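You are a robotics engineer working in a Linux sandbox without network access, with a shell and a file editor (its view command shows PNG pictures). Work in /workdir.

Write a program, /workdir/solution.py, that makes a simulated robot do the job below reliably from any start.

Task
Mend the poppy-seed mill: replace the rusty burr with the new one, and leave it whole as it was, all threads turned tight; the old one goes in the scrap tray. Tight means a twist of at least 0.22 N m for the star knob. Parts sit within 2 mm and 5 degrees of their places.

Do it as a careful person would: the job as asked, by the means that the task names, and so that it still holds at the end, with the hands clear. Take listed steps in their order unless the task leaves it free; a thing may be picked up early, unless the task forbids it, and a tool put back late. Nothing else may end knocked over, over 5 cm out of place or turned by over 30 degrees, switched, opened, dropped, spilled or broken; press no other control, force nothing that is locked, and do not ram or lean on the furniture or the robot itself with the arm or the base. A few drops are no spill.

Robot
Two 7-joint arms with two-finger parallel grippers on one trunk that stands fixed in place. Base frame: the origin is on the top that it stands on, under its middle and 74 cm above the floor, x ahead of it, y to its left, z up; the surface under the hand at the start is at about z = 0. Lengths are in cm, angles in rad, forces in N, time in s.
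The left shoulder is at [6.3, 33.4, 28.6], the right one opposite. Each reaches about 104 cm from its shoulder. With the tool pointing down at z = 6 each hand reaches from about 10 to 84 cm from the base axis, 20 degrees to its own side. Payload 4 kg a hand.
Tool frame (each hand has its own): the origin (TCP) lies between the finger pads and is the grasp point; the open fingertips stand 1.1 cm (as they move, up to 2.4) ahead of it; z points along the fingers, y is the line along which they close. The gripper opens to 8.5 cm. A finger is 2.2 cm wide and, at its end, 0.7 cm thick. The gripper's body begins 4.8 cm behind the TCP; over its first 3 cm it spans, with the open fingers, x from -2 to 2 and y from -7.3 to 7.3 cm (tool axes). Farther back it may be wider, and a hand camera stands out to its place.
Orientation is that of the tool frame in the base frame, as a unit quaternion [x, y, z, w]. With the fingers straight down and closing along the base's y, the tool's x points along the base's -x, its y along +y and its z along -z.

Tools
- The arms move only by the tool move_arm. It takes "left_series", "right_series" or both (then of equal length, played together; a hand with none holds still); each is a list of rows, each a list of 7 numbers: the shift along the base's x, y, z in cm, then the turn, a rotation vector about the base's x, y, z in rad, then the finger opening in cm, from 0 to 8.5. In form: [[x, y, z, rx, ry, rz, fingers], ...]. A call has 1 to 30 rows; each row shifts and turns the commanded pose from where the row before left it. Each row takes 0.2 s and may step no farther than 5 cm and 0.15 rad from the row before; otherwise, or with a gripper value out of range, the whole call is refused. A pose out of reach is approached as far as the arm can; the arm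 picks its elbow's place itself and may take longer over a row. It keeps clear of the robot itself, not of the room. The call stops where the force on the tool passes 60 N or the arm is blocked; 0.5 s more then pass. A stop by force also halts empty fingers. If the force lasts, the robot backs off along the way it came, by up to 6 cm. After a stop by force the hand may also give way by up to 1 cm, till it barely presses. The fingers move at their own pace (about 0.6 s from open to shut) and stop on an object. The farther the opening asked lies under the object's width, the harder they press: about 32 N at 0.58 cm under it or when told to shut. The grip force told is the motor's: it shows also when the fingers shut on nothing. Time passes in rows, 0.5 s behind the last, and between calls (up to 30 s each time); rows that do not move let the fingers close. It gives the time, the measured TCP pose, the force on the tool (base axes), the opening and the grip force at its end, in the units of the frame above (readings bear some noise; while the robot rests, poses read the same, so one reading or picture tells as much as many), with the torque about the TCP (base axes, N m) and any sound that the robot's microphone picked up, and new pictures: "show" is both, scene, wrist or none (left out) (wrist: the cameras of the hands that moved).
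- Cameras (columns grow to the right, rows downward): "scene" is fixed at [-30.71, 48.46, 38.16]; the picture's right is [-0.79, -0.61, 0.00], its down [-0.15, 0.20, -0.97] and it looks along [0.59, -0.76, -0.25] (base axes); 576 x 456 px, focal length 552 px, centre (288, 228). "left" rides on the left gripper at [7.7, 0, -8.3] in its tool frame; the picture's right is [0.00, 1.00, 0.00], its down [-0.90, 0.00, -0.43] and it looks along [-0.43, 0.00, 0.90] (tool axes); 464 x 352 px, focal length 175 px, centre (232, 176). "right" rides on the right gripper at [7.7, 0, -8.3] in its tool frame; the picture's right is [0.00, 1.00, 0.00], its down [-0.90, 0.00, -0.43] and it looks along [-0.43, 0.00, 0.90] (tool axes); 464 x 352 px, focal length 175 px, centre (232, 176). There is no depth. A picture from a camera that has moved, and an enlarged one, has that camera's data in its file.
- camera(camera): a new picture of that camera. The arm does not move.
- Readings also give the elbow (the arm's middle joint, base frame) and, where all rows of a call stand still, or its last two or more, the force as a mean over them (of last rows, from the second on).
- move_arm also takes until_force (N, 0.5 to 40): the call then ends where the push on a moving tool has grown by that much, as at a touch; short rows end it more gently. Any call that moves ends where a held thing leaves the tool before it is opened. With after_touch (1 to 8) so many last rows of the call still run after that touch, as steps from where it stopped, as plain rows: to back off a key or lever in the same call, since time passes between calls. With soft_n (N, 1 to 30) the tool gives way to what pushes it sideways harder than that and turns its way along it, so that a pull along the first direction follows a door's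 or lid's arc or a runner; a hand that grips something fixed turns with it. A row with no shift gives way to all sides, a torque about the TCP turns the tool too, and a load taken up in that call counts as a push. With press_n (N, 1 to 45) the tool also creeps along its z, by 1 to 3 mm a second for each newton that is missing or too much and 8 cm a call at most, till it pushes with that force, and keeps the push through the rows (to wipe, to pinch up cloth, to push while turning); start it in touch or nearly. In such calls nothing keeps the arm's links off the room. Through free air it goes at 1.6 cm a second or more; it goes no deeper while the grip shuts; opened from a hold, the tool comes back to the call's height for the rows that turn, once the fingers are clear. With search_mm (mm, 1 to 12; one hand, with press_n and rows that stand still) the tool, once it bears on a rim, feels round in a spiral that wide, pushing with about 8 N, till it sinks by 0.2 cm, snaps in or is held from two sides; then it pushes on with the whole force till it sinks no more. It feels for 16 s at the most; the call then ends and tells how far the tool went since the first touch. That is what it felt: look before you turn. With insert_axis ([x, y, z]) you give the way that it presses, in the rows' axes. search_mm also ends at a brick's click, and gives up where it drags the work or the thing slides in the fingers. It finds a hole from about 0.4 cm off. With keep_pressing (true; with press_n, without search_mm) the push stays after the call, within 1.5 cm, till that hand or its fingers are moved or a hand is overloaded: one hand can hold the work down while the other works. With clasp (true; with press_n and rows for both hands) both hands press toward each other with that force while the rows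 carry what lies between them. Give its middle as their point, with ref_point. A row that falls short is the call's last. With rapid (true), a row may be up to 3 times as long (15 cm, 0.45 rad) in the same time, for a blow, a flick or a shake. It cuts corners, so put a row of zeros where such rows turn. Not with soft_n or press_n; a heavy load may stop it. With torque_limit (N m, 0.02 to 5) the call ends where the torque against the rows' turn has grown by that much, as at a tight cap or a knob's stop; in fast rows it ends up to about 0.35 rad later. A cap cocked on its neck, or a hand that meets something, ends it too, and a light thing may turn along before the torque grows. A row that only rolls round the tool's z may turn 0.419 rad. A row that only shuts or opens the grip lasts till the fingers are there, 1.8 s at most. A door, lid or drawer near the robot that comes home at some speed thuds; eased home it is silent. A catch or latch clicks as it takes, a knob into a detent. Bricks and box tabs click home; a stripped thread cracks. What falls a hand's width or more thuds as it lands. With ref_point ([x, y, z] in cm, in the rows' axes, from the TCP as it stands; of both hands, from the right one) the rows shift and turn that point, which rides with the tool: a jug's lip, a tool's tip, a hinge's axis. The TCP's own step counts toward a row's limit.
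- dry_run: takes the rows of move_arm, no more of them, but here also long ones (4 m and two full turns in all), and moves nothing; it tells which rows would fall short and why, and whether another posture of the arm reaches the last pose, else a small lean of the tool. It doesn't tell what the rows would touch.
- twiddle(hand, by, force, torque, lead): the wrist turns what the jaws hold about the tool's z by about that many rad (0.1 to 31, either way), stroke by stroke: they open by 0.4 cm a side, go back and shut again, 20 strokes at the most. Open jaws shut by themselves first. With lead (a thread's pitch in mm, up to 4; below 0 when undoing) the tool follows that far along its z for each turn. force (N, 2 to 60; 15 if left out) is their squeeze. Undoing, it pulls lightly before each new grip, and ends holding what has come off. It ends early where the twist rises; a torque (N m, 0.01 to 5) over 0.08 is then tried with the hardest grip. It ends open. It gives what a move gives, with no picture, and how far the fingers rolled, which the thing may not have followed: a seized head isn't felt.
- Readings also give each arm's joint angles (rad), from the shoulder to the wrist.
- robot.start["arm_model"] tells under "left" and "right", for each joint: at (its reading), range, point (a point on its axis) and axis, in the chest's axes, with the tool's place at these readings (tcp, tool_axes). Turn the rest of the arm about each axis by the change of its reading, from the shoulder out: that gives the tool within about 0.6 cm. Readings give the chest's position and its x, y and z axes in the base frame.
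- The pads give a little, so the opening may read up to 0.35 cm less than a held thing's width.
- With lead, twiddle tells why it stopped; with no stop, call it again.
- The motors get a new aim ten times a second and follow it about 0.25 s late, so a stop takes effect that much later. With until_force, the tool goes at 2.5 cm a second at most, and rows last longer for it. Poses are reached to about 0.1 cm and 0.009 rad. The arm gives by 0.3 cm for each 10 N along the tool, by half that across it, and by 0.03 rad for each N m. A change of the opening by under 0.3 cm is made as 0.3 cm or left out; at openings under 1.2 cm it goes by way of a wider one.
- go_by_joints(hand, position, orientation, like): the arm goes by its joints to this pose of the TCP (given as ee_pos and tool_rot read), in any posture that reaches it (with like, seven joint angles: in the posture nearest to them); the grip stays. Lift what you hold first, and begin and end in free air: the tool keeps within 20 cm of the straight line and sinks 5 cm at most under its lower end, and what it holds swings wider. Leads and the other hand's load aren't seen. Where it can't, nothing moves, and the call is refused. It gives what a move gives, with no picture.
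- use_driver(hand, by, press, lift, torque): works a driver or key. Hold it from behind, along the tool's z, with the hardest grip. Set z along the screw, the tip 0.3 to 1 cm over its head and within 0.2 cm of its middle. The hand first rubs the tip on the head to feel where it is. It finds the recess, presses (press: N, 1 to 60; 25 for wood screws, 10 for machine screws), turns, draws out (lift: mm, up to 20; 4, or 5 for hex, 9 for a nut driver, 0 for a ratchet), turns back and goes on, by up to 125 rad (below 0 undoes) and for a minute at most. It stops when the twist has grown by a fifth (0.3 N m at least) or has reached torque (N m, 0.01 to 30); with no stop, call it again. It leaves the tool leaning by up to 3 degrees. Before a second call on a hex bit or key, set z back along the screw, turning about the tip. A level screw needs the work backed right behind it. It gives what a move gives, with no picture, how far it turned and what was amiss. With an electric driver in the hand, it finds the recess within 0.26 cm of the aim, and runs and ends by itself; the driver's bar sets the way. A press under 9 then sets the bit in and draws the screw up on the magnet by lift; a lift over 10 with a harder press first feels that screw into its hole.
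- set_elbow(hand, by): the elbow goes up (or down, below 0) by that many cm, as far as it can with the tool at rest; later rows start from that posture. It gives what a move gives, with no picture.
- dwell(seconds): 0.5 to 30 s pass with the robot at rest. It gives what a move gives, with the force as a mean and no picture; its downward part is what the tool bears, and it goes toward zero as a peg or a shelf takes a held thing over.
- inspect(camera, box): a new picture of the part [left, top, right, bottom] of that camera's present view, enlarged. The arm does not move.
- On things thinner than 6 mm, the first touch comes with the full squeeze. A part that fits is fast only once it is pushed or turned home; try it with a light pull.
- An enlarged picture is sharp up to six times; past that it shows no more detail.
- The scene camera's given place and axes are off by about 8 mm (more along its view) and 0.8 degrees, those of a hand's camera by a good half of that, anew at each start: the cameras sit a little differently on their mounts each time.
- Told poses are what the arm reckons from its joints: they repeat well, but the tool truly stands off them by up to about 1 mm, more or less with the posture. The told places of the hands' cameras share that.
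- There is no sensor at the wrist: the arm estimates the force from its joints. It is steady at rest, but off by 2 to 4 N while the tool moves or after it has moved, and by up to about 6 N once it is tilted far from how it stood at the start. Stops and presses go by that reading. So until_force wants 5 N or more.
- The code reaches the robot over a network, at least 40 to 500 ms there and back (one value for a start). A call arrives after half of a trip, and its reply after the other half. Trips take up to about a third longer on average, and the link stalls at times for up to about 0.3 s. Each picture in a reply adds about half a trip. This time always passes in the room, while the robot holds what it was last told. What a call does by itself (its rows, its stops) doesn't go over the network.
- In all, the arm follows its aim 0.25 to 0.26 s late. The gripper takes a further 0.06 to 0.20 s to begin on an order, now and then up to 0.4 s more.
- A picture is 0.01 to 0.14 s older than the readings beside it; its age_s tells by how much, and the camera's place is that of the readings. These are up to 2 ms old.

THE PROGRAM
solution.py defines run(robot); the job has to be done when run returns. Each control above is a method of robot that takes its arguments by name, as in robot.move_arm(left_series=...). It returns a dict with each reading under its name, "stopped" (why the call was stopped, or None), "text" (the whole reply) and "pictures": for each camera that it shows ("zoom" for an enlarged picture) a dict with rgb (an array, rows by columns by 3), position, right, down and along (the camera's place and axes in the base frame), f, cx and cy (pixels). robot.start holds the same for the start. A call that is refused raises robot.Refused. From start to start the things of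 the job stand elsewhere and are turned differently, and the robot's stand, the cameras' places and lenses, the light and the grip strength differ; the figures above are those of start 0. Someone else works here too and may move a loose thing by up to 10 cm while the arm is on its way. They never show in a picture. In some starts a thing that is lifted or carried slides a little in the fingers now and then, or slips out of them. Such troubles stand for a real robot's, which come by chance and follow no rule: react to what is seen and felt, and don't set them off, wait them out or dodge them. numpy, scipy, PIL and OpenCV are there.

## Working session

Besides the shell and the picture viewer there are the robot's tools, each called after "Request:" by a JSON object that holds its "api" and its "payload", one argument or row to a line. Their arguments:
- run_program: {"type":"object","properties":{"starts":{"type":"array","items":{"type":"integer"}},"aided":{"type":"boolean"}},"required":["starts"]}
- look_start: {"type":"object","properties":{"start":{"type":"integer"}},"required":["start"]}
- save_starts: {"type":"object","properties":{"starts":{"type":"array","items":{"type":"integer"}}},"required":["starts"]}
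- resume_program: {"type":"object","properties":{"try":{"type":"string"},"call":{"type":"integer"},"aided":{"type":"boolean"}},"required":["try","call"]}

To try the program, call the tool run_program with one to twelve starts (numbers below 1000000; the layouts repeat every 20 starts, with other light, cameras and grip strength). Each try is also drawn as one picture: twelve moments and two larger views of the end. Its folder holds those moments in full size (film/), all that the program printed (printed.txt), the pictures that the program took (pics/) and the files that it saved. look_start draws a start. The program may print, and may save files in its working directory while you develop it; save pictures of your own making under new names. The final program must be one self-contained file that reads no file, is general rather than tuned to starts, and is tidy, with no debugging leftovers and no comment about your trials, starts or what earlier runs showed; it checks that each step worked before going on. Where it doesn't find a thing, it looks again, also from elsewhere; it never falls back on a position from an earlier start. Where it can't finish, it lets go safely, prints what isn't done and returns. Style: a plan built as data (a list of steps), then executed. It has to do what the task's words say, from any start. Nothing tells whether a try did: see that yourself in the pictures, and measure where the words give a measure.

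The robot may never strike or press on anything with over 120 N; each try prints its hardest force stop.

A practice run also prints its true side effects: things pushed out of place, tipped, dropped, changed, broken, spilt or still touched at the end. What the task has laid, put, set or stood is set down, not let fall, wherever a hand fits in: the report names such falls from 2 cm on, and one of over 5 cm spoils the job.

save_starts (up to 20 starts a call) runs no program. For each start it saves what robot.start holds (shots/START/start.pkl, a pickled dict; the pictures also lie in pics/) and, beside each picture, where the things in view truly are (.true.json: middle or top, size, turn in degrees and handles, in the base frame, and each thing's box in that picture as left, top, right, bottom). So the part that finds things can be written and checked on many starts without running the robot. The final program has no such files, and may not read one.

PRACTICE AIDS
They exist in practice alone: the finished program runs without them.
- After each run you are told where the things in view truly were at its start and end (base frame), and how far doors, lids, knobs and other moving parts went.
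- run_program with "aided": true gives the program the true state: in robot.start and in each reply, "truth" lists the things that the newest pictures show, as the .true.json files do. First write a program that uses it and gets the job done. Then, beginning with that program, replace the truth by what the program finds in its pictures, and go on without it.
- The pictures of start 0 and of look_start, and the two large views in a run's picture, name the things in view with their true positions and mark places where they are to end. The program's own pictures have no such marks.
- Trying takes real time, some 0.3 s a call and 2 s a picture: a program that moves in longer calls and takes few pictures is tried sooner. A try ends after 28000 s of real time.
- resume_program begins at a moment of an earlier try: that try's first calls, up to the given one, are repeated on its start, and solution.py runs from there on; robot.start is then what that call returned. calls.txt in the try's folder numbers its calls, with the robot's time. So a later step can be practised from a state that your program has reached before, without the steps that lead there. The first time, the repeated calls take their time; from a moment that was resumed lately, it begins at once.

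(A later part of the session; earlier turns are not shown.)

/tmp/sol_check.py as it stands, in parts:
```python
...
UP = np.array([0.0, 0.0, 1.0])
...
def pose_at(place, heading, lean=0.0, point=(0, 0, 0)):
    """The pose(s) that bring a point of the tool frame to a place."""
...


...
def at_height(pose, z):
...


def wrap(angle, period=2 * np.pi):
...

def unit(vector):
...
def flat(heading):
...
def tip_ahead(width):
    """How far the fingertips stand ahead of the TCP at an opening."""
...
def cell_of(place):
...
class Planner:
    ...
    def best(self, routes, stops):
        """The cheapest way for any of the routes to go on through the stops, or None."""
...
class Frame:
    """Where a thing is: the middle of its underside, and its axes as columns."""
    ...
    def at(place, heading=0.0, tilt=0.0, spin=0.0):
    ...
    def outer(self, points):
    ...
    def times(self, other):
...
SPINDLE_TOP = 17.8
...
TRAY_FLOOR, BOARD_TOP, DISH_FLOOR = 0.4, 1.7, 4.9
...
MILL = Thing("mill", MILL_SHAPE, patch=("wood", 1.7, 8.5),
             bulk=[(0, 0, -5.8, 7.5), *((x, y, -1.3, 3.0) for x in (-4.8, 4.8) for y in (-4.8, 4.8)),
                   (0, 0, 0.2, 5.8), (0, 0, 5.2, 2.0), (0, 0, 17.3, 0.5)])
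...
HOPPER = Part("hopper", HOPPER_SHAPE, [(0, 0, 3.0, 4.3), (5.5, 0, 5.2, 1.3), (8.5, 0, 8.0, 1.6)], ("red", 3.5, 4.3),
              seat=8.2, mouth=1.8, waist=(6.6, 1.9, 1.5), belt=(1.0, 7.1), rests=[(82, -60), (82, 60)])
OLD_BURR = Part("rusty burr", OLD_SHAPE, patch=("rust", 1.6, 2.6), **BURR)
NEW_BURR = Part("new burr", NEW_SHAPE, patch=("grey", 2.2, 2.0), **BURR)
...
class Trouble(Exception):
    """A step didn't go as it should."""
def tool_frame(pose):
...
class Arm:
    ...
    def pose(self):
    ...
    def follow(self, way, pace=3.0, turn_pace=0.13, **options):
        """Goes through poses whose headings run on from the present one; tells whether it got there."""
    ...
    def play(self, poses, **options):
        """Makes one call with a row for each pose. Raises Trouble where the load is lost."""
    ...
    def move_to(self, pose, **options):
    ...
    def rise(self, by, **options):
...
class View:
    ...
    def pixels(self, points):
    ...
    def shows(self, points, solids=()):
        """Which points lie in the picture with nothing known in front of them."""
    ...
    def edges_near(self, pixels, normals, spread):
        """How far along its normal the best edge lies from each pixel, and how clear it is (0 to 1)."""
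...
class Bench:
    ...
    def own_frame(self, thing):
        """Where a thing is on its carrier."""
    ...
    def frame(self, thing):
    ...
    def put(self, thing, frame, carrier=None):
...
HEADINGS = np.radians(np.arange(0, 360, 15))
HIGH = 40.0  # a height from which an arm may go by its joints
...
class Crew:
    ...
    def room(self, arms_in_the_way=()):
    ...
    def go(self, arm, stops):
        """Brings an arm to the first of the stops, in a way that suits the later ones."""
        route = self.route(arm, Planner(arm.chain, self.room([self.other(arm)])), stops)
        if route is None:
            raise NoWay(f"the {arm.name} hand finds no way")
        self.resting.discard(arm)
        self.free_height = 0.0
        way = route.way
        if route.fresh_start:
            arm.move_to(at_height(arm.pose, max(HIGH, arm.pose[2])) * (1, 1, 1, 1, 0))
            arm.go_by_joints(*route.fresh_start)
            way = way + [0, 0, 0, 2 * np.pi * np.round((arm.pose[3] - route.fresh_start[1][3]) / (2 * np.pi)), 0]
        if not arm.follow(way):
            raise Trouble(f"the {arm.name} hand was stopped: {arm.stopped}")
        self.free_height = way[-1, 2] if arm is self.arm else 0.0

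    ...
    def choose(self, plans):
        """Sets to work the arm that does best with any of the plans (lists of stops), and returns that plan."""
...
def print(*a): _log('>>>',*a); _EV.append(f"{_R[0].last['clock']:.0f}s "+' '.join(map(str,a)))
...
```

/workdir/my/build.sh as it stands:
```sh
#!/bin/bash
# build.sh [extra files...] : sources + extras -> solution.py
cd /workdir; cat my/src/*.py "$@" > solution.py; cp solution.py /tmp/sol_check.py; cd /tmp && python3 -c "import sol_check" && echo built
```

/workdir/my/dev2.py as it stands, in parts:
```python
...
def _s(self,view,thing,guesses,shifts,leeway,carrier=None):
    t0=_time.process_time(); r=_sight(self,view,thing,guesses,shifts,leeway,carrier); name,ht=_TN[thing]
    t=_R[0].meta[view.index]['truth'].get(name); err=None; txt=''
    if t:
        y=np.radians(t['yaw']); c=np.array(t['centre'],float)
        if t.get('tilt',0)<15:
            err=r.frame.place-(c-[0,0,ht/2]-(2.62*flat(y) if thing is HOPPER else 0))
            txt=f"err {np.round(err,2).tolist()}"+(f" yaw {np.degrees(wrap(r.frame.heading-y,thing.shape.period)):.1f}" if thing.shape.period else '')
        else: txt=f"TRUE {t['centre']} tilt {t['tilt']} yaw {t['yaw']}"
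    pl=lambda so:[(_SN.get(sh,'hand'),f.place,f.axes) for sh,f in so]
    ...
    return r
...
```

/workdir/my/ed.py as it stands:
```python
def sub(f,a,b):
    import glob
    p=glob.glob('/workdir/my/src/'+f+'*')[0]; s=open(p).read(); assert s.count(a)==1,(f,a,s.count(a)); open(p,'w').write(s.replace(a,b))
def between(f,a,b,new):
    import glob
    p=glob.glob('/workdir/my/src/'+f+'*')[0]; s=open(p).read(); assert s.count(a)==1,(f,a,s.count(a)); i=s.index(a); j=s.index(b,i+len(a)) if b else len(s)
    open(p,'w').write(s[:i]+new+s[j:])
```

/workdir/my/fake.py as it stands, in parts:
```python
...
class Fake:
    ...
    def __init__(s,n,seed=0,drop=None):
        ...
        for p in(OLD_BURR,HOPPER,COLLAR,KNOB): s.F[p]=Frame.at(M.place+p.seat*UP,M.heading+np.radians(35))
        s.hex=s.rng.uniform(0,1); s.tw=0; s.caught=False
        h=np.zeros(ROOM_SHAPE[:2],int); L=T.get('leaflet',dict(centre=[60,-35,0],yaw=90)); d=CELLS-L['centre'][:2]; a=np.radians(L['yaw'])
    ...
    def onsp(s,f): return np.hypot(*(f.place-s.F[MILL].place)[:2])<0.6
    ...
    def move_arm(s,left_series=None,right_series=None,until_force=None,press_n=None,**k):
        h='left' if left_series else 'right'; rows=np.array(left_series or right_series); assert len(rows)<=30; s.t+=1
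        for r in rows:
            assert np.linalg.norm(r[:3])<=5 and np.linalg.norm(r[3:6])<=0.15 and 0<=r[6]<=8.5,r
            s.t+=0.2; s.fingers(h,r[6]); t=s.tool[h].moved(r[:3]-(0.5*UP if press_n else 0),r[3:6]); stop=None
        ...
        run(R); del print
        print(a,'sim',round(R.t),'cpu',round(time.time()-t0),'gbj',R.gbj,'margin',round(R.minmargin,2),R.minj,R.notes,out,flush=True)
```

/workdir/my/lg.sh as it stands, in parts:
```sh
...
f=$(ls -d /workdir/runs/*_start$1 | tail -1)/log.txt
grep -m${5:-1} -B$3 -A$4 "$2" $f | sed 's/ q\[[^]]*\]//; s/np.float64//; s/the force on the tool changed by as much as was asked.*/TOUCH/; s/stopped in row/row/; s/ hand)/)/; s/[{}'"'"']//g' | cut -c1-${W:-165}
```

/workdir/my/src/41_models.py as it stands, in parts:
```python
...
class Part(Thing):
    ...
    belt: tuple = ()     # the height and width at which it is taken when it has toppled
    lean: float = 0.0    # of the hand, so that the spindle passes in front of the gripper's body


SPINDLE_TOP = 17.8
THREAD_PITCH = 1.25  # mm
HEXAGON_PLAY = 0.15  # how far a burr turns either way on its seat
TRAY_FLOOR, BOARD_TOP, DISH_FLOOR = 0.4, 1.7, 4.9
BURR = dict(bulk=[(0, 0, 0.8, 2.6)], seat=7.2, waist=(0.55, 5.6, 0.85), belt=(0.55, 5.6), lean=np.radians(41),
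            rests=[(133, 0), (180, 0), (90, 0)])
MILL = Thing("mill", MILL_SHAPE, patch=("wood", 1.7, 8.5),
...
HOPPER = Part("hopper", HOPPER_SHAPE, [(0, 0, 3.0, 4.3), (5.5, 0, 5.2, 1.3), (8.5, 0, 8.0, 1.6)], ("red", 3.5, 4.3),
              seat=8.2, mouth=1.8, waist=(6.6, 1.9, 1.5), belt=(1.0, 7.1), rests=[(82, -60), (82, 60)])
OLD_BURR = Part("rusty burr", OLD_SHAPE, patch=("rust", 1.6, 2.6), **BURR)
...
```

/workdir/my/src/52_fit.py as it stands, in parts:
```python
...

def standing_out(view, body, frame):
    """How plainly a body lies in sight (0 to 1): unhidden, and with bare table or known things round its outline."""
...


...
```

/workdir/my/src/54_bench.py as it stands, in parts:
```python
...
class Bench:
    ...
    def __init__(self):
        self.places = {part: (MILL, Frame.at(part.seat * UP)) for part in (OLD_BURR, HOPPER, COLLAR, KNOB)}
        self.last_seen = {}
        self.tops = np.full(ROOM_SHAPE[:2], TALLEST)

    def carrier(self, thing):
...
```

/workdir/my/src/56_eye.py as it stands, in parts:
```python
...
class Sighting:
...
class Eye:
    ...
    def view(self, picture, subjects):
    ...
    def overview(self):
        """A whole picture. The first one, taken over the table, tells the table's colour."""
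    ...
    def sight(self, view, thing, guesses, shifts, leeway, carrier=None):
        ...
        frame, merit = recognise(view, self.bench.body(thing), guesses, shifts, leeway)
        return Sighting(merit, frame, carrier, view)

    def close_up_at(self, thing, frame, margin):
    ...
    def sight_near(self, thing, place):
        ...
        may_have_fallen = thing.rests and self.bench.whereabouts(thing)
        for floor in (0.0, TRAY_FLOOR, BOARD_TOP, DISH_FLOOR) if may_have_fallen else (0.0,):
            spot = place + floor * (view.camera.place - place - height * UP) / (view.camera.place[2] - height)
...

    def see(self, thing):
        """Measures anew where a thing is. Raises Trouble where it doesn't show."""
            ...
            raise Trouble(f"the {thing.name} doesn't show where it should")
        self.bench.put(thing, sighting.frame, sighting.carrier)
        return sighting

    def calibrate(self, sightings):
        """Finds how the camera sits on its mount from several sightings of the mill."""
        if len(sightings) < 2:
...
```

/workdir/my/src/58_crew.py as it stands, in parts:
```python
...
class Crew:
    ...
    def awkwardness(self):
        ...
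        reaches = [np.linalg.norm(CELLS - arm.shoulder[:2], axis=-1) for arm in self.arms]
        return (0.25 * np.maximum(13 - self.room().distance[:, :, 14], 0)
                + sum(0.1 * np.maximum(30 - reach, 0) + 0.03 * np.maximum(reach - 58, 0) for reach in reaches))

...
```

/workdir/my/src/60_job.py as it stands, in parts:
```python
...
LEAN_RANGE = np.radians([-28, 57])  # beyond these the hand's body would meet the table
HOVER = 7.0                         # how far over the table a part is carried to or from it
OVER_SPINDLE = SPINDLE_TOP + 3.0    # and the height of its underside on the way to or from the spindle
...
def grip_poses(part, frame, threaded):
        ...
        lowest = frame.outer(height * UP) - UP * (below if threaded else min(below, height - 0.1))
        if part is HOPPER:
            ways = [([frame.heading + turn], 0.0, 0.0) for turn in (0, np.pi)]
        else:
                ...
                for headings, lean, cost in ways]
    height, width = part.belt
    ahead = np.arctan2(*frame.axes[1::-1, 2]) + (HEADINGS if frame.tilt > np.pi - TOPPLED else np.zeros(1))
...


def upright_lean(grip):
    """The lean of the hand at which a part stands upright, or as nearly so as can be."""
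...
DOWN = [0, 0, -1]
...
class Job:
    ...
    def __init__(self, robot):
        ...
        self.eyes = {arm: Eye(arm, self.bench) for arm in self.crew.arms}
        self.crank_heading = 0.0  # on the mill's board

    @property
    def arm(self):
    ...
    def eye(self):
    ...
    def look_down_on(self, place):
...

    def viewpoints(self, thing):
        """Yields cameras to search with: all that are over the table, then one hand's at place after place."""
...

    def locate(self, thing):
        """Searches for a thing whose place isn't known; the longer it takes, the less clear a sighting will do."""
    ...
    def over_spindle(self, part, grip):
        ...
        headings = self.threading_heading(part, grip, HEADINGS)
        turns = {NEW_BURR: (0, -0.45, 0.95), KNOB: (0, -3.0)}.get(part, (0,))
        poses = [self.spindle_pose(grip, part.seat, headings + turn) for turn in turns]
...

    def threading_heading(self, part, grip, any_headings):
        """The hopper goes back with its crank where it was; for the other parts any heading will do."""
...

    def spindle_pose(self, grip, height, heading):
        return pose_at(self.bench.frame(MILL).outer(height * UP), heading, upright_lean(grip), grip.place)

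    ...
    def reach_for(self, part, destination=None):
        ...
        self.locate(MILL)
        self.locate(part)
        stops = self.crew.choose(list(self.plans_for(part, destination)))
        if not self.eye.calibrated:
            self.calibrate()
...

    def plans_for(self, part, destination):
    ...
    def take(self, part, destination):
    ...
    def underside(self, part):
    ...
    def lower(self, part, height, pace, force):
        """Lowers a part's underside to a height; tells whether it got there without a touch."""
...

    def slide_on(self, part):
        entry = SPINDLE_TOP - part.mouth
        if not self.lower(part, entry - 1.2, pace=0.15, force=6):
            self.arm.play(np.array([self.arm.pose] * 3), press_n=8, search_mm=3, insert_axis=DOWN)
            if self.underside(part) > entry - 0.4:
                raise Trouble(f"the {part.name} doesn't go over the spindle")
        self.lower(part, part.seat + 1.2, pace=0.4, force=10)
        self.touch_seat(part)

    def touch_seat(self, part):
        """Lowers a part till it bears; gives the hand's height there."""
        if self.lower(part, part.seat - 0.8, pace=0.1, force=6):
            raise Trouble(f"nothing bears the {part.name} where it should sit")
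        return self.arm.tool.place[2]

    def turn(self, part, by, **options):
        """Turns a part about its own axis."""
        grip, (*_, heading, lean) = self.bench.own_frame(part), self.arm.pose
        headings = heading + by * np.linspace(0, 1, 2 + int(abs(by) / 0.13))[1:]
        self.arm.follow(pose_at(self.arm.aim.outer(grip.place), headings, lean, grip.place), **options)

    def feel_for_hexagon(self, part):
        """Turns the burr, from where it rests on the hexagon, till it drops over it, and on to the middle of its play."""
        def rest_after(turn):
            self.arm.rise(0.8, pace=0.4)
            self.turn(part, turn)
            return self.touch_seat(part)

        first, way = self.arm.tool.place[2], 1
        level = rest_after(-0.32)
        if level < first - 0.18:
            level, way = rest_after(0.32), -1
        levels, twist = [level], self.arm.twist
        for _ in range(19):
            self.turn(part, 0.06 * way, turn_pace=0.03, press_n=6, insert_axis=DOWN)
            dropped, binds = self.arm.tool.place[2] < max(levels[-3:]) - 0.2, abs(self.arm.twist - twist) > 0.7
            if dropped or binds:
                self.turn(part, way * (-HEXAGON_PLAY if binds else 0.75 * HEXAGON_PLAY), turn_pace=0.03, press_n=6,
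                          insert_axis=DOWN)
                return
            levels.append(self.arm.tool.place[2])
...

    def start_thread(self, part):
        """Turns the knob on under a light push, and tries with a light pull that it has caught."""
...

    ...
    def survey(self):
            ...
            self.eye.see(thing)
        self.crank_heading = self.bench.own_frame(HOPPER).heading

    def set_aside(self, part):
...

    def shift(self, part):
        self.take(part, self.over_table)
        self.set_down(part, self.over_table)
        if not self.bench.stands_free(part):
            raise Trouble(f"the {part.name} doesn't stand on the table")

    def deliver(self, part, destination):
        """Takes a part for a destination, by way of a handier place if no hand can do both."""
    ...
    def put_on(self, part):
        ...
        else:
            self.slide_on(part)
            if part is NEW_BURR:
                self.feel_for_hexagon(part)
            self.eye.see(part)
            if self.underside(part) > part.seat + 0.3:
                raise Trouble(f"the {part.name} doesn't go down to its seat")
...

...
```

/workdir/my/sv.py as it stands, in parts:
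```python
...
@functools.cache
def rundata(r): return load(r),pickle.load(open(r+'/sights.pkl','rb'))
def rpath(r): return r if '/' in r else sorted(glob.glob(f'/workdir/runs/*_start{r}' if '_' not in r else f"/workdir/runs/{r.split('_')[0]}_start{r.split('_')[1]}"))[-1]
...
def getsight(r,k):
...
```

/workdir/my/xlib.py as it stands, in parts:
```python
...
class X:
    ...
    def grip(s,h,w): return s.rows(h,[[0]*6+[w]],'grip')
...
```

View /workdir/my/a.png

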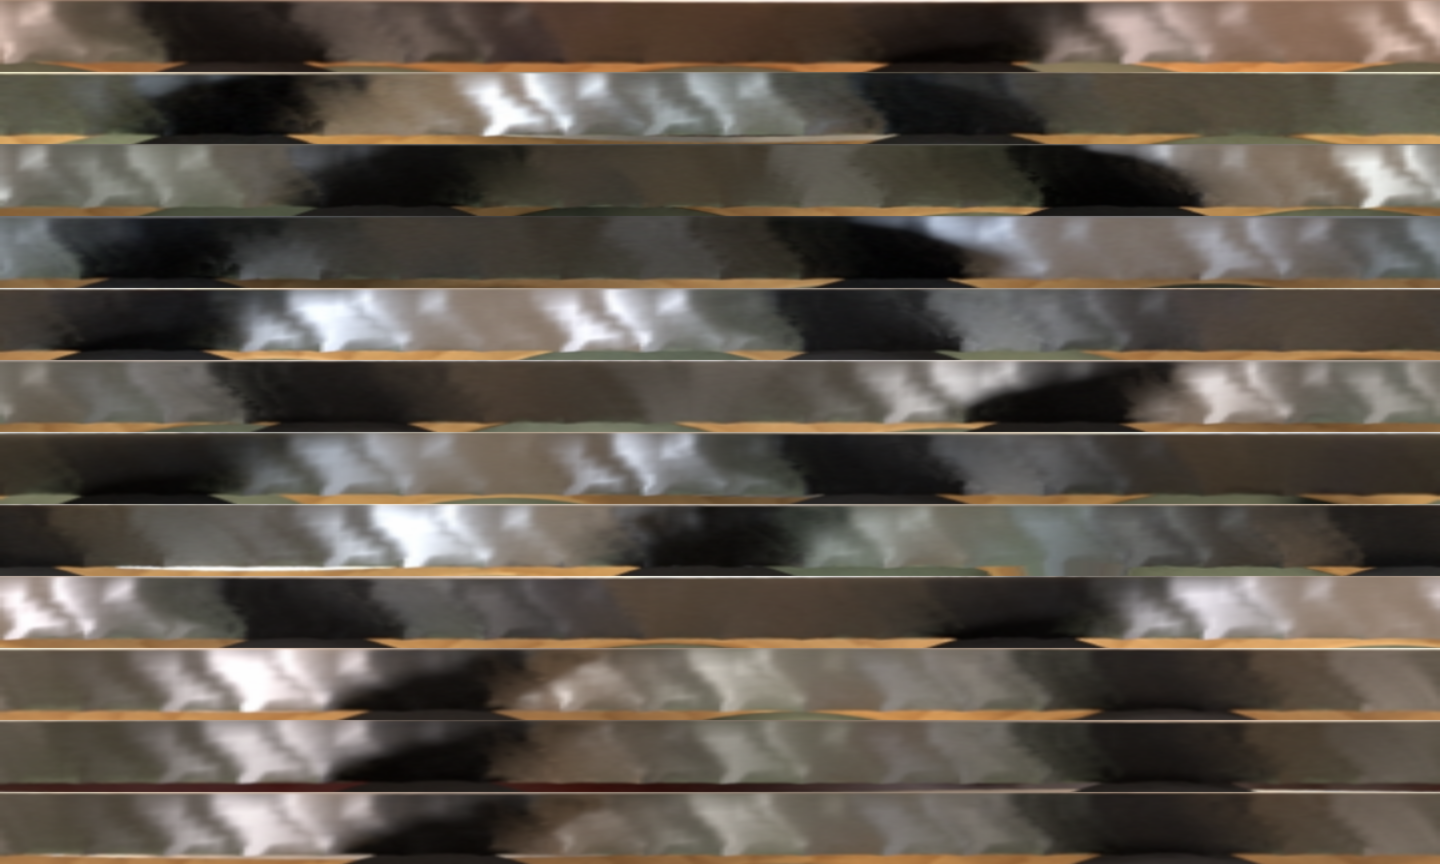

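```bash
cd /workdir; cat > my/t_teeth.py <<'E'
import sys; sys.path.insert(0,'/workdir/my')
from sv import *
def teeth(view,frame):
    angles=np.radians(np.arange(360)); out=np.array([flat(a) for a in angles])
    rim=frame.outer((out*2.79+1.1*UP)@Rotation.from_rotvec(-frame.heading*UP).as_matrix().T); pixels=view.pixels(rim)
    outward=view.pixels(rim+0.1*out)-pixels
    offsets,clear=view.edges_near(pixels,unit(outward),3)
    ripple=0.1*offsets/np.linalg.norm(outward,axis=1)
    ripple=np.clip(ripple-ndimage.median_filter(ripple,41,mode='wrap'),-.04,.04)
    w=clear*view.shows(rim)
    return (ripple*w)@np.exp(18j*angles)/180
res={}
for d in sorted(glob.glob('/workdir/runs/01[678]_*')):
    if not os.path.exists(d+'/sights.pkl'): continue
    m,S=rundata(d); seen={}
    for k,s in enumerate(S):
        if s['thing'].endswith('burr') and s['truth'] and s['cal'] and s['merit']>.5 and s['truth'].get('tilt',0)<10:
            s,x,v,body=getsight(d,k); f=Frame(*s['frame']); z=teeth(v,f)
            key=(s['thing'],s['carrier']); seen[key]=seen.get(key,0)+1
            res.setdefault(key+(min(seen[key],3),),[]).append((np.degrees(wrap(np.angle(z)/18-np.radians(s['truth']['yaw']),np.pi/9)),abs(z)*1000))
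for k,v in sorted(res.items()):
    v=np.array(v); print(k,len(v),'mean %.2f sd %.2f max %.1f amp %.1f min %.1f'%(v[:,0].mean(),v[:,0].std(),abs(v[:,0]).max(),v[:,1].mean(),v[:,1].min()))
E
python3 my/t_teeth.py
```

```text
('new burr', 'hand', 1) 15 mean 0.23 sd 0.50 max 1.1 amp 9.2 min 7.3
('new burr', 'hand', 2) 15 mean 0.15 sd 0.39 max 0.9 amp 8.6 min 5.5
('new burr', 'hand', 3) 22 mean -0.11 sd 0.42 max 0.8 amp 7.9 min 4.7
('new burr', 'loose', 1) 15 mean -0.19 sd 0.90 max 1.7 amp 5.7 min 3.6
('new burr', 'loose', 2) 15 mean 0.50 sd 0.67 max 1.6 amp 8.5 min 5.7
('new burr', 'loose', 3) 12 mean -0.19 sd 0.92 max 2.1 amp 7.5 min 3.9
('new burr', 'mill', 1) 15 mean -2.10 sd 1.52 max 5.7 amp 4.0 min 1.6
('new burr', 'mill', 2) 1 mean -4.56 sd 0.00 max 4.6 amp 0.9 min 0.9
('new burr', 'mill', 3) 1 mean -3.32 sd 0.00 max 3.3 amp 2.4 min 2.4
('rusty burr', 'hand', 1) 18 mean 0.09 sd 0.34 max 0.9 amp 8.6 min 5.2
('rusty burr', 'hand', 2) 3 mean 0.08 sd 0.21 max 0.3 amp 8.2 min 7.0
('rusty burr', 'hand', 3) 7 mean 0.25 sd 0.33 max 0.7 amp 7.9 min 7.2
('rusty burr', 'loose', 1) 18 mean -0.81 sd 1.43 max 4.7 amp 4.1 min 2.9
('rusty burr', 'loose', 2) 17 mean -2.12 sd 0.67 max 3.2 amp 3.0 min 1.1
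('rusty burr', 'loose', 3) 29 mean -0.28 sd 1.84 max 8.2 amp 4.6 min 0.8
('rusty burr', 'mill', 1) 18 mean -0.74 sd 0.35 max 1.3 amp 2.6 min 2.0
```

```bash
cd /workdir; cp -r my/src my/old/src_018; python3 - <<'E'
import sys; sys.path.insert(0,'my')
from ed import *
sub('41','''    lean: float = 0.0    # of the hand, so that the spindle passes in front of the gripper's body
''','''    lean: float = 0.0    # of the hand, so that the spindle passes in front of the gripper's body
    keyed: float = 0.0   # where its heading on the mill matters: the least turn after which it looks the same
''')
sub('41','''HEXAGON_PLAY = 0.15  # how far a burr turns either way on its seat
''','''TOOTH = np.pi / 9    # the turn from one tooth of a burr to the next; three make one side of its hexagon
''')
sub('41','''            rests=[(133, 0), (180, 0), (90, 0)])''','''            keyed=TOOTH, rests=[(133, 0), (180, 0), (90, 0)])''')
sub('41','''seat=8.2, mouth=1.8, waist=(6.6, 1.9, 1.5), belt=(1.0, 7.1), rests''','''seat=8.2, mouth=1.8, waist=(6.6, 1.9, 1.5), belt=(1.0, 7.1), keyed=2 * np.pi,
              rests''')
sub('52','''def standing_out(''','''def turned_to_teeth(view, frame):
    """A burr's frame, turned so that its x axis points to a tooth as the ripple of its rim shows them."""
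    angles = np.radians(np.arange(360))
    outward = np.array([flat(angle) for angle in angles])
    rim = frame.outer(2.79 * outward + 1.1 * UP)
    steps = view.pixels(rim + outward @ frame.axes.T) - view.pixels(rim)
    offsets, clear = view.edges_near(view.pixels(rim), unit(steps), 3)
    ripple = offsets / np.linalg.norm(steps, axis=1)
    ripple = np.clip(ripple - ndimage.median_filter(ripple, 41, mode="wrap"), -0.04, 0.04) * clear * view.shows(rim)
    phase = np.angle(ripple @ np.exp(2j * np.pi * angles / TOOTH))
    return frame.times(Frame.at((0, 0, 0), phase / (2 * np.pi) * TOOTH))


def standing_out(''')
sub('56','''        return Sighting(merit, frame, carrier, view)
''','''        return Sighting(merit, turned_to_teeth(view, frame) if thing in (OLD_BURR, NEW_BURR) else frame, carrier, view)
''')
sub('56','''        self.bench.put(thing, sighting.frame, sighting.carrier)
        return sighting
''','''        self.bench.put(thing, sighting.frame, sighting.carrier)
        if sighting.carrier is MILL:
            self.bench.first_headings.setdefault(thing.seat, self.bench.own_frame(thing).heading)
        return sighting
''')
sub('54','''        self.last_seen = {}
''','''        self.last_seen = {}
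        self.first_headings = {}  # for each seat on the mill, how the part first seen there was turned
''')
sub('60','''        self.crank_heading = 0.0  # on the mill's board
''','')
sub('60','''        self.crank_heading = self.bench.own_frame(HOPPER).heading
''','')
sub('60','NEW_BURR: (0, -0.45, 0.95)','NEW_BURR: (0, -TOOTH, 1.5 * TOOTH)')
between('60','    def threading_heading(','    def spindle_pose','''    def threading_heading(self, part, grip, near):
        """The hand's heading that has the crank, or a burr's teeth, standing as they stood at first."""
        if not part.keyed:
            return near
        in_hand = tool_frame(np.array([0, 0, 0, 0, upright_lean(grip)])).times(grip).heading
        on_mill = self.bench.frame(MILL).heading + self.bench.first_headings.get(part.seat, 0.0)
        return near + wrap(on_mill - in_hand - near, part.keyed)

''')
between('60','    def slide_on(','    def start_thread','''    def slide_on(self, part):
        """Lowers a part down the spindle, feeling round for the way on wherever it catches."""
        for height, pace, force in ((SPINDLE_TOP - part.mouth - 1.2, 0.15, 6), (part.seat + 1.2, 0.4, 10)):
            catches = 0
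            while not self.lower(part, height, pace, force):
                if (catches := catches + 1) > 2:
                    raise Trouble(f"the {part.name} sticks on the spindle")
                self.arm.play(np.array([self.arm.pose] * 3), press_n=8, search_mm=3, insert_axis=DOWN)

    def turn(self, part, turns, **options):
        """Turns a part about its own axis, by one amount after another."""
        grip, (*_, heading, lean) = self.bench.own_frame(part), self.arm.pose
        steps = np.concatenate([np.full(count := 1 + int(abs(turn) / 0.13), turn / count) for turn in turns])
        self.arm.follow(pose_at(self.arm.aim.outer(grip.place), heading + steps.cumsum(), lean, grip.place), **options)

    def bed_down(self, part):
        """Lowers a part till it bears, and rocks it home; gives the height at which its underside is then seen."""
        if self.lower(part, part.seat - 0.8, pace=0.1, force=6):
            raise Trouble(f"nothing bears the {part.name} where it should sit")
        self.turn(part, (0.05, -0.1, 0.05), turn_pace=0.02, press_n=6, insert_axis=DOWN)
        self.eye.see(part)
        return self.underside(part)

    def feel_for_hexagon(self, part):
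        """Tries the burr tooth by tooth, and then in between, till it sits lower one way than another."""
        def level_at(teeth):
            self.arm.rise(0.8, pace=0.4)
            self.turn(part, [first + teeth * TOOTH - self.bench.frame(part).heading])
            return self.bed_down(part)

        first = self.bench.frame(part).heading
        levels = {0: self.bed_down(part)}
        for teeth in (1, -1, -0.5, 0.5, 1.5):
            levels[teeth] = level_at(teeth)
            lowest = min(levels, key=levels.get)
            if max(levels.values()) - (levels[teeth] if lowest == teeth else level_at(lowest)) > 0.2:
                return
        raise Trouble(f"the {part.name} doesn't drop over the hexagon")

''')
E
grep -n "turn(part\|touch_seat" my/src/60_job.py
```

```text
320:        self.turn(part, (0.05, -0.1, 0.05), turn_pace=0.02, press_n=6, insert_axis=DOWN)
328:            self.turn(part, [first + teeth * TOOTH - self.bench.frame(part).heading])
345:            self.turn(part, -1.0, press_n=6)
```

```bash
cd /workdir; python3 - <<'E'
import sys; sys.path.insert(0,'my')
from ed import *
between('60','    def feel_for_hexagon(','    def start_thread','''    def feel_for_hexagon(self, part):
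        """Tries the burr tooth by tooth, and then in between, till it sits lower one way than another."""
        def level_at(teeth):
            self.arm.rise(0.8, pace=0.4)
            self.turn(part, [wrap(first + teeth * TOOTH - self.bench.frame(part).heading)])
            return self.bed_down(part)

        first = self.bench.frame(part).heading
        levels = {0: self.underside(part)}
        for teeth in (1, -1, -0.5, 0.5, 1.5):
            levels[teeth] = level_at(teeth)
            lowest, seated = min(levels, key=levels.get), max(levels.values()) - 0.2
            if levels[lowest] < seated and (lowest == teeth or level_at(lowest) < seated):
                return
        raise Trouble(f"the {part.name} doesn't drop over the hexagon")

''')
sub('60','self.turn(part, -1.0, press_n=6)','self.turn(part, [-1.0], press_n=6)')
sub('60','''            self.slide_on(part)
            if part is NEW_BURR:
                self.feel_for_hexagon(part)
            self.eye.see(part)
''','''            self.slide_on(part)
            self.bed_down(part)
            if part is NEW_BURR:
                self.feel_for_hexagon(part)
''')
between('60','''        if part is HOPPER:
            ways = [([frame.heading''','    height, width = part.belt','''        headings = [[frame.heading], [frame.heading + np.pi]] if part is HOPPER else [HEADINGS]
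        leans = {part.lean: 0.0} if threaded else {**SPARE_LEANS, part.lean: 0.0}
        return [(pose_at(lowest, heading, lean, (-1.1 * np.sign(lean), 0, tip_ahead(width))), cost)
                for heading in headings for lean, cost in leans.items()]
''')
sub('60','''HOVER = 7.0    ''','''SPARE_LEANS = {0.0: 1.0, np.radians(41): 2.0, np.radians(-26): 2.5}  # for tight places, and what is against them
HOVER = 7.0    ''')
sub('60','''        self.locate(part)
        stops = self.crew.choose(list(self.plans_for(part, destination)))
''','''        self.locate(part)
        stops = self.crew.choose(list(self.plans_for(part, destination)))
''')
sub('60','''    def shift(self, part):
        self.take(part, self.over_table)
''','''    def shift(self, part):
        try:
            self.take(part, self.over_table)
        except NoWay:
            self.look_round(part)
            raise
''')
sub('60','''    def viewpoints(self''','''    def look_round(self, thing):
        """Looks from all sides at what stands round a thing."""
        for k in range(3):
            with suppress(NoWay):
                self.look_down_on(self.bench.frame(thing).place + 10 * flat(k * 2 * np.pi / 3))
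                self.eye.overview()

    def viewpoints(self''')
sub('58','''        return (0.25 * np.maximum(13 - self.room().distance[:, :, 14], 0)
''','''        elbow_room = self.room().distance[:, :, 14]
        return (0.2 * np.maximum(13 - elbow_room, 0) + 0.06 * np.maximum(21 - elbow_room, 0)
''')
E
sed -n 1,35p my/src/60_job.py
```

```text
# ---------------------------------------------------------------- taking hold of a part
# A grip is the frame of a part in the tool frame.

LEAN_RANGE = np.radians([-28, 57])  # beyond these the hand's body would meet the table
SPARE_LEANS = {0.0: 1.0, np.radians(41): 2.0, np.radians(-26): 2.5}  # for tight places, and what is against them
HOVER = 7.0                         # how far over the table a part is carried to or from it
OVER_SPINDLE = SPINDLE_TOP + 3.0    # and the height of its underside on the way to or from the spindle


def grip_width(part, frame):
    return (part.waist if frame.tilt < TOPPLED else part.belt)[1]


def grip_poses(part, frame, threaded):
    """The ways to take a part as it lies: poses that give the same grip, and what is against that grip."""
    if frame.tilt < TOPPLED:
        height, width, below = part.waist
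        lowest = frame.outer(height * UP) - UP * (below if threaded else min(below, height - 0.1))
        headings = [[frame.heading], [frame.heading + np.pi]] if part is HOPPER else [HEADINGS]
        leans = {part.lean: 0.0} if threaded else {**SPARE_LEANS, part.lean: 0.0}
        return [(pose_at(lowest, heading, lean, (-1.1 * np.sign(lean), 0, tip_ahead(width))), cost)
                for heading in headings for lean, cost in leans.items()]
    height, width = part.belt
    ahead = np.arctan2(*frame.axes[1::-1, 2]) + (HEADINGS if frame.tilt > np.pi - TOPPLED else np.zeros(1))
    ways = [(ahead, LEAN_RANGE[0], 0.0), (ahead, 0.0, 1.5), (ahead + np.pi, 0.5, 2.0), (ahead + np.pi, 0.0, 4.0)]
    ways += [(ahead + np.pi, LEAN_RANGE[1], 0.5)] * (part is not HOPPER)
    return [(pose_at(frame.outer(height * UP), headings, lean, (0, 0, tip_ahead(width) - 0.6)), cost)
            for headings, lean, cost in ways]


def upright_lean(grip):
    """The lean of the hand at which a part stands upright, or as nearly so as can be."""
    return np.clip(np.arctan2(grip.axes[0, 2], -grip.axes[2, 2]), *LEAN_RANGE)
```

```bash
cd /workdir; python3 - <<'E'
import sys; sys.path.insert(0,'my')
from ed import *
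sub('41','''TRAY_FLOOR, BOARD''','''BURR_LEAN = np.radians(41)
TRAY_FLOOR, BOARD''')
sub('41','lean=np.radians(41),','lean=BURR_LEAN,')
sub('60','{0.0: 1.0, np.radians(41): 2.0, np.radians(-26): 2.5}  # for tight places, and what is against them','{0.0: 1.0, BURR_LEAN: 2.0, -0.45: 2.5}  # for tight places, each with what is against it')
s=open('my/fake.py').read()
s=s.replace("s.hex=s.rng.uniform(0,1);","s.hex=s.F[OLD_BURR].heading; s.F[NEW_BURR]=Frame.at(s.F[NEW_BURR].place,s.rng.uniform(0,6)); s.moves=set();")
s=s.replace("""        for r in rows:
""","""        if until_force==12 and os.environ.get('MOVE'):
            p=min((p for p in s.F if isinstance(p,Part)),key=lambda p:np.hypot(*(s.F[p].place-s.tool[h].place)[:2])); f=s.F[p]
            if not s.onsp(f) and p not in s.moves:
                s.moves.add(p); D=ndimage.distance_transform_edt(s.tops==0); best=None
                for _ in range(int(os.environ['MOVE'])):
                    xy=f.place+flat(s.rng.uniform(0,7))*s.rng.uniform(5,10)
                    g=min([D[cell_of(xy)]-1]+[np.hypot(*(xy-g.place)[:2])-q.patch[2]*1.2 for q,g in s.F.items() if q is not p])-p.patch[2]
                    if p is HOPPER: g=min(g,D[cell_of(xy+8.5*flat(f.heading))]-2)
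                    if g>2.5 and (best is None or g<best[0]): best=g,xy
                if best: s.F[p]=Frame(best[1],f.axes); s.notes.append(('MOVE',p.name[:6],round(best[0],1)))
        for r in rows:
""")
s=s.replace("R.notes,out,flush","R.notes,[o.split(': ')[-1] for o in out if 'has moved' not in o],flush")
open('my/fake.py','w').write(s)
E
export OMP_NUM_THREADS=1; (MOVE=12 timeout 560 python3 my/fake.py 0 1 2 3 4 5 6 7 8 9 > /tmp/f1.txt 2>&1 &  MOVE=12 timeout 560 python3 my/fake.py 10 11 12 13 14 15 16 17 18 19 > /tmp/f2.txt 2>&1; wait); cat /tmp/f1.txt /tmp/f2.txt | sed "s/np.float64//g; s/[',()]//g" | cut -c1-420
```

```text
0 sim 766 cpu 25 gbj 1 margin -0.01 left 5 755 [cal l 4 star k 39 9 brass  47 10 hopper 58 12 MOVE new bu 5.0 MOVE hopper 3.0 MOVE brass  2.6 MOVE star k 7.1] [The mill is mended.]
1 sim 748 cpu 26 gbj 0 margin 0.15 left 6 748 [cal l 4 star k 46 3 brass  40 -2 hopper 57 6 MOVE new bu 4.2 MOVE hopper 2.8 MOVE brass  5.9 MOVE star k 2.6] [The mill is mended.]
2 sim 782 cpu 29 gbj 1 margin -0.51 left 4 420 [cal l 4 star k 27 -2 brass  46 19 hopper 30 -23 MOVE new bu 3.0 MOVE hopper 4.0 cal r 4 MOVE brass  5.2 MOVE star k 2.5] [The mill is mended.]
3 sim 753 cpu 28 gbj 0 margin 0.18 left 6 748 [cal l 4 star k 30 -11 brass  33 -18 hopper 49 19 MOVE new bu 2.7 MOVE hopper 3.6 MOVE brass  3.4 MOVE star k 5.1] [The mill is mended.]
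4 sim 757 cpu 27 gbj 1 margin 0.21 left 5 411 [cal l 4 star k 42 7 brass  49 10 hopper 44 20 MOVE new bu 2.6 MOVE hopper 2.8 MOVE brass  4.3 MOVE star k 2.6] [The mill is mended.]
5 sim 755 cpu 24 gbj 0 margin 0.26 right 6 472 [cal r 4 star k 29 -2 brass  54 11 hopper 34 -12 MOVE new bu 2.6 MOVE hopper 2.7 MOVE brass  4.2 MOVE star k 5.6] [The mill is mended.]
6 sim 754 cpu 26 gbj 1 margin -0.02 left 6 743 [cal l 4 star k 32 10 brass  39 13 hopper 49 18 MOVE new bu 3.1 MOVE hopper 2.9 MOVE brass  4.3 MOVE star k 3.3] [The mill is mended.]
7 sim 742 cpu 26 gbj 0 margin 0.25 left 6 2 [cal l 4 star k 40 11 brass  47 15 hopper 58 15 MOVE new bu 5.0 MOVE hopper 2.7 MOVE brass  4.0 MOVE star k 2.8] [The mill is mended.]
8 sim 789 cpu 26 gbj 2 margin -0.08 left 6 429 [cal l 4 star k 27 10 brass  32 16 hopper 32 -21 MOVE new bu 4.8 MOVE hopper 4.7 cal r 4 MOVE brass  3.8 MOVE star k 3.2] [The mill is mended.]
9 sim 775 cpu 27 gbj 1 margin 0.17 right 6 5 [cal l 4 star k 38 14 brass  45 18 hopper 55 22 MOVE new bu 3.0 MOVE hopper 2.6 MOVE brass  4.0 MOVE star k 4.7] [The mill is mended.]
10 sim 789 cpu 26 gbj 1 margin 0.07 left 6 782 [cal l 4 star k 39 20 brass  46 23 hopper 50 33 MOVE new bu 6.0 MOVE hopper 3.7 MOVE brass  4.3 MOVE star k 3.1] [The mill is mended.]
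11 sim 846 cpu 38 gbj 2 margin -0.1 left 5 559 [cal r 4 star k 42 20 brass  35 -8 hopper 29 -3 MOVE new bu 2.8 cal l 4 MOVE hopper 3.8 MOVE brass  2.8 brass  29 0 MOVE star k 3.1] [The mill is mended.]
12 sim 807 cpu 29 gbj 3 margin -0.08 right 7 340 [cal r 4 star k 40 10 brass  34 -1 hopper 30 -12 cal l 4 MOVE new bu 2.6 MOVE hopper 5.1 MOVE brass  2.5 MOVE star k 11.6] [The mill is mended.]
13 sim 782 cpu 27 gbj 0 margin 0.16 left 6 1 [cal l 4 star k 41 12 brass  48 15 hopper 59 14 MOVE new bu 2.8 MOVE hopper 2.7 MOVE brass  4.3 MOVE star k 8.4] [The mill is mended.]
14 sim 772 cpu 26 gbj 1 margin -0.03 left 6 761 [cal l 4 star k 35 -26 brass  46 27 hopper 56 31 MOVE new bu 4.8 MOVE hopper 2.6 MOVE brass  3.3 MOVE star k 4.4] [The mill is mended.]
15 sim 753 cpu 27 gbj 0 margin 0.14 left 6 748 [cal l 4 star k 33 3 brass  38 9 hopper 32 -19 MOVE new bu 2.9 MOVE hopper 4.5 MOVE brass  6.6 MOVE star k 5.4] [The mill is mended.]
16 sim 757 cpu 27 gbj 1 margin 0.03 left 5 410 [cal l 4 star k 39 12 brass  38 5 hopper 49 18 MOVE new bu 2.5 MOVE hopper 2.8 MOVE brass  2.8 MOVE star k 4.0] [The mill is mended.]
17 sim 768 cpu 23 gbj 0 margin 0.12 left 6 763 [cal l 4 star k 41 13 brass  48 17 hopper 50 28 MOVE new bu 4.8 MOVE hopper 3.7 MOVE brass  4.0 MOVE star k 6.5] [The mill is mended.]
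18 sim 765 cpu 26 gbj 0 margin 0.15 left 6 760 [cal l 4 star k 36 15 brass  44 17 hopper 54 21 MOVE new bu 4.1 MOVE hopper 2.6 MOVE brass  5.7 MOVE star k 4.7] [The mill is mended.]
19 sim 761 cpu 27 gbj 0 margin 0.05 left 6 756 [cal l 4 star k 47 22 brass  54 25 hopper 44 33 MOVE new bu 3.0 MOVE hopper 2.7 MOVE brass  4.3 MOVE star k 4.2] [The mill is mended.]
```

```bash
cd /workdir; python3 - <<'E'
import sys; sys.path.insert(0,'my')
from ed import *
sub('58','''            arm.move_to(at_height(arm.pose, max(HIGH, arm.pose[2])) * (1, 1, 1, 1, 0))
''','''            high = at_height(arm.pose, max(HIGH, arm.pose[2]))
            arm.follow([high, high * (1, 1, 1, 1, 0)])
''')
s=open('my/dev2.py').read()
s=s.replace("""if thing.shape.period else '')""","""if thing.shape.period else f" teeth {np.degrees(wrap(r.frame.heading-y,TOOTH)):.1f}" if 'burr' in name else '')""")
open('my/dev2.py','w').write(s)
E
my/build.sh my/dev2.py
```

```text
built
```

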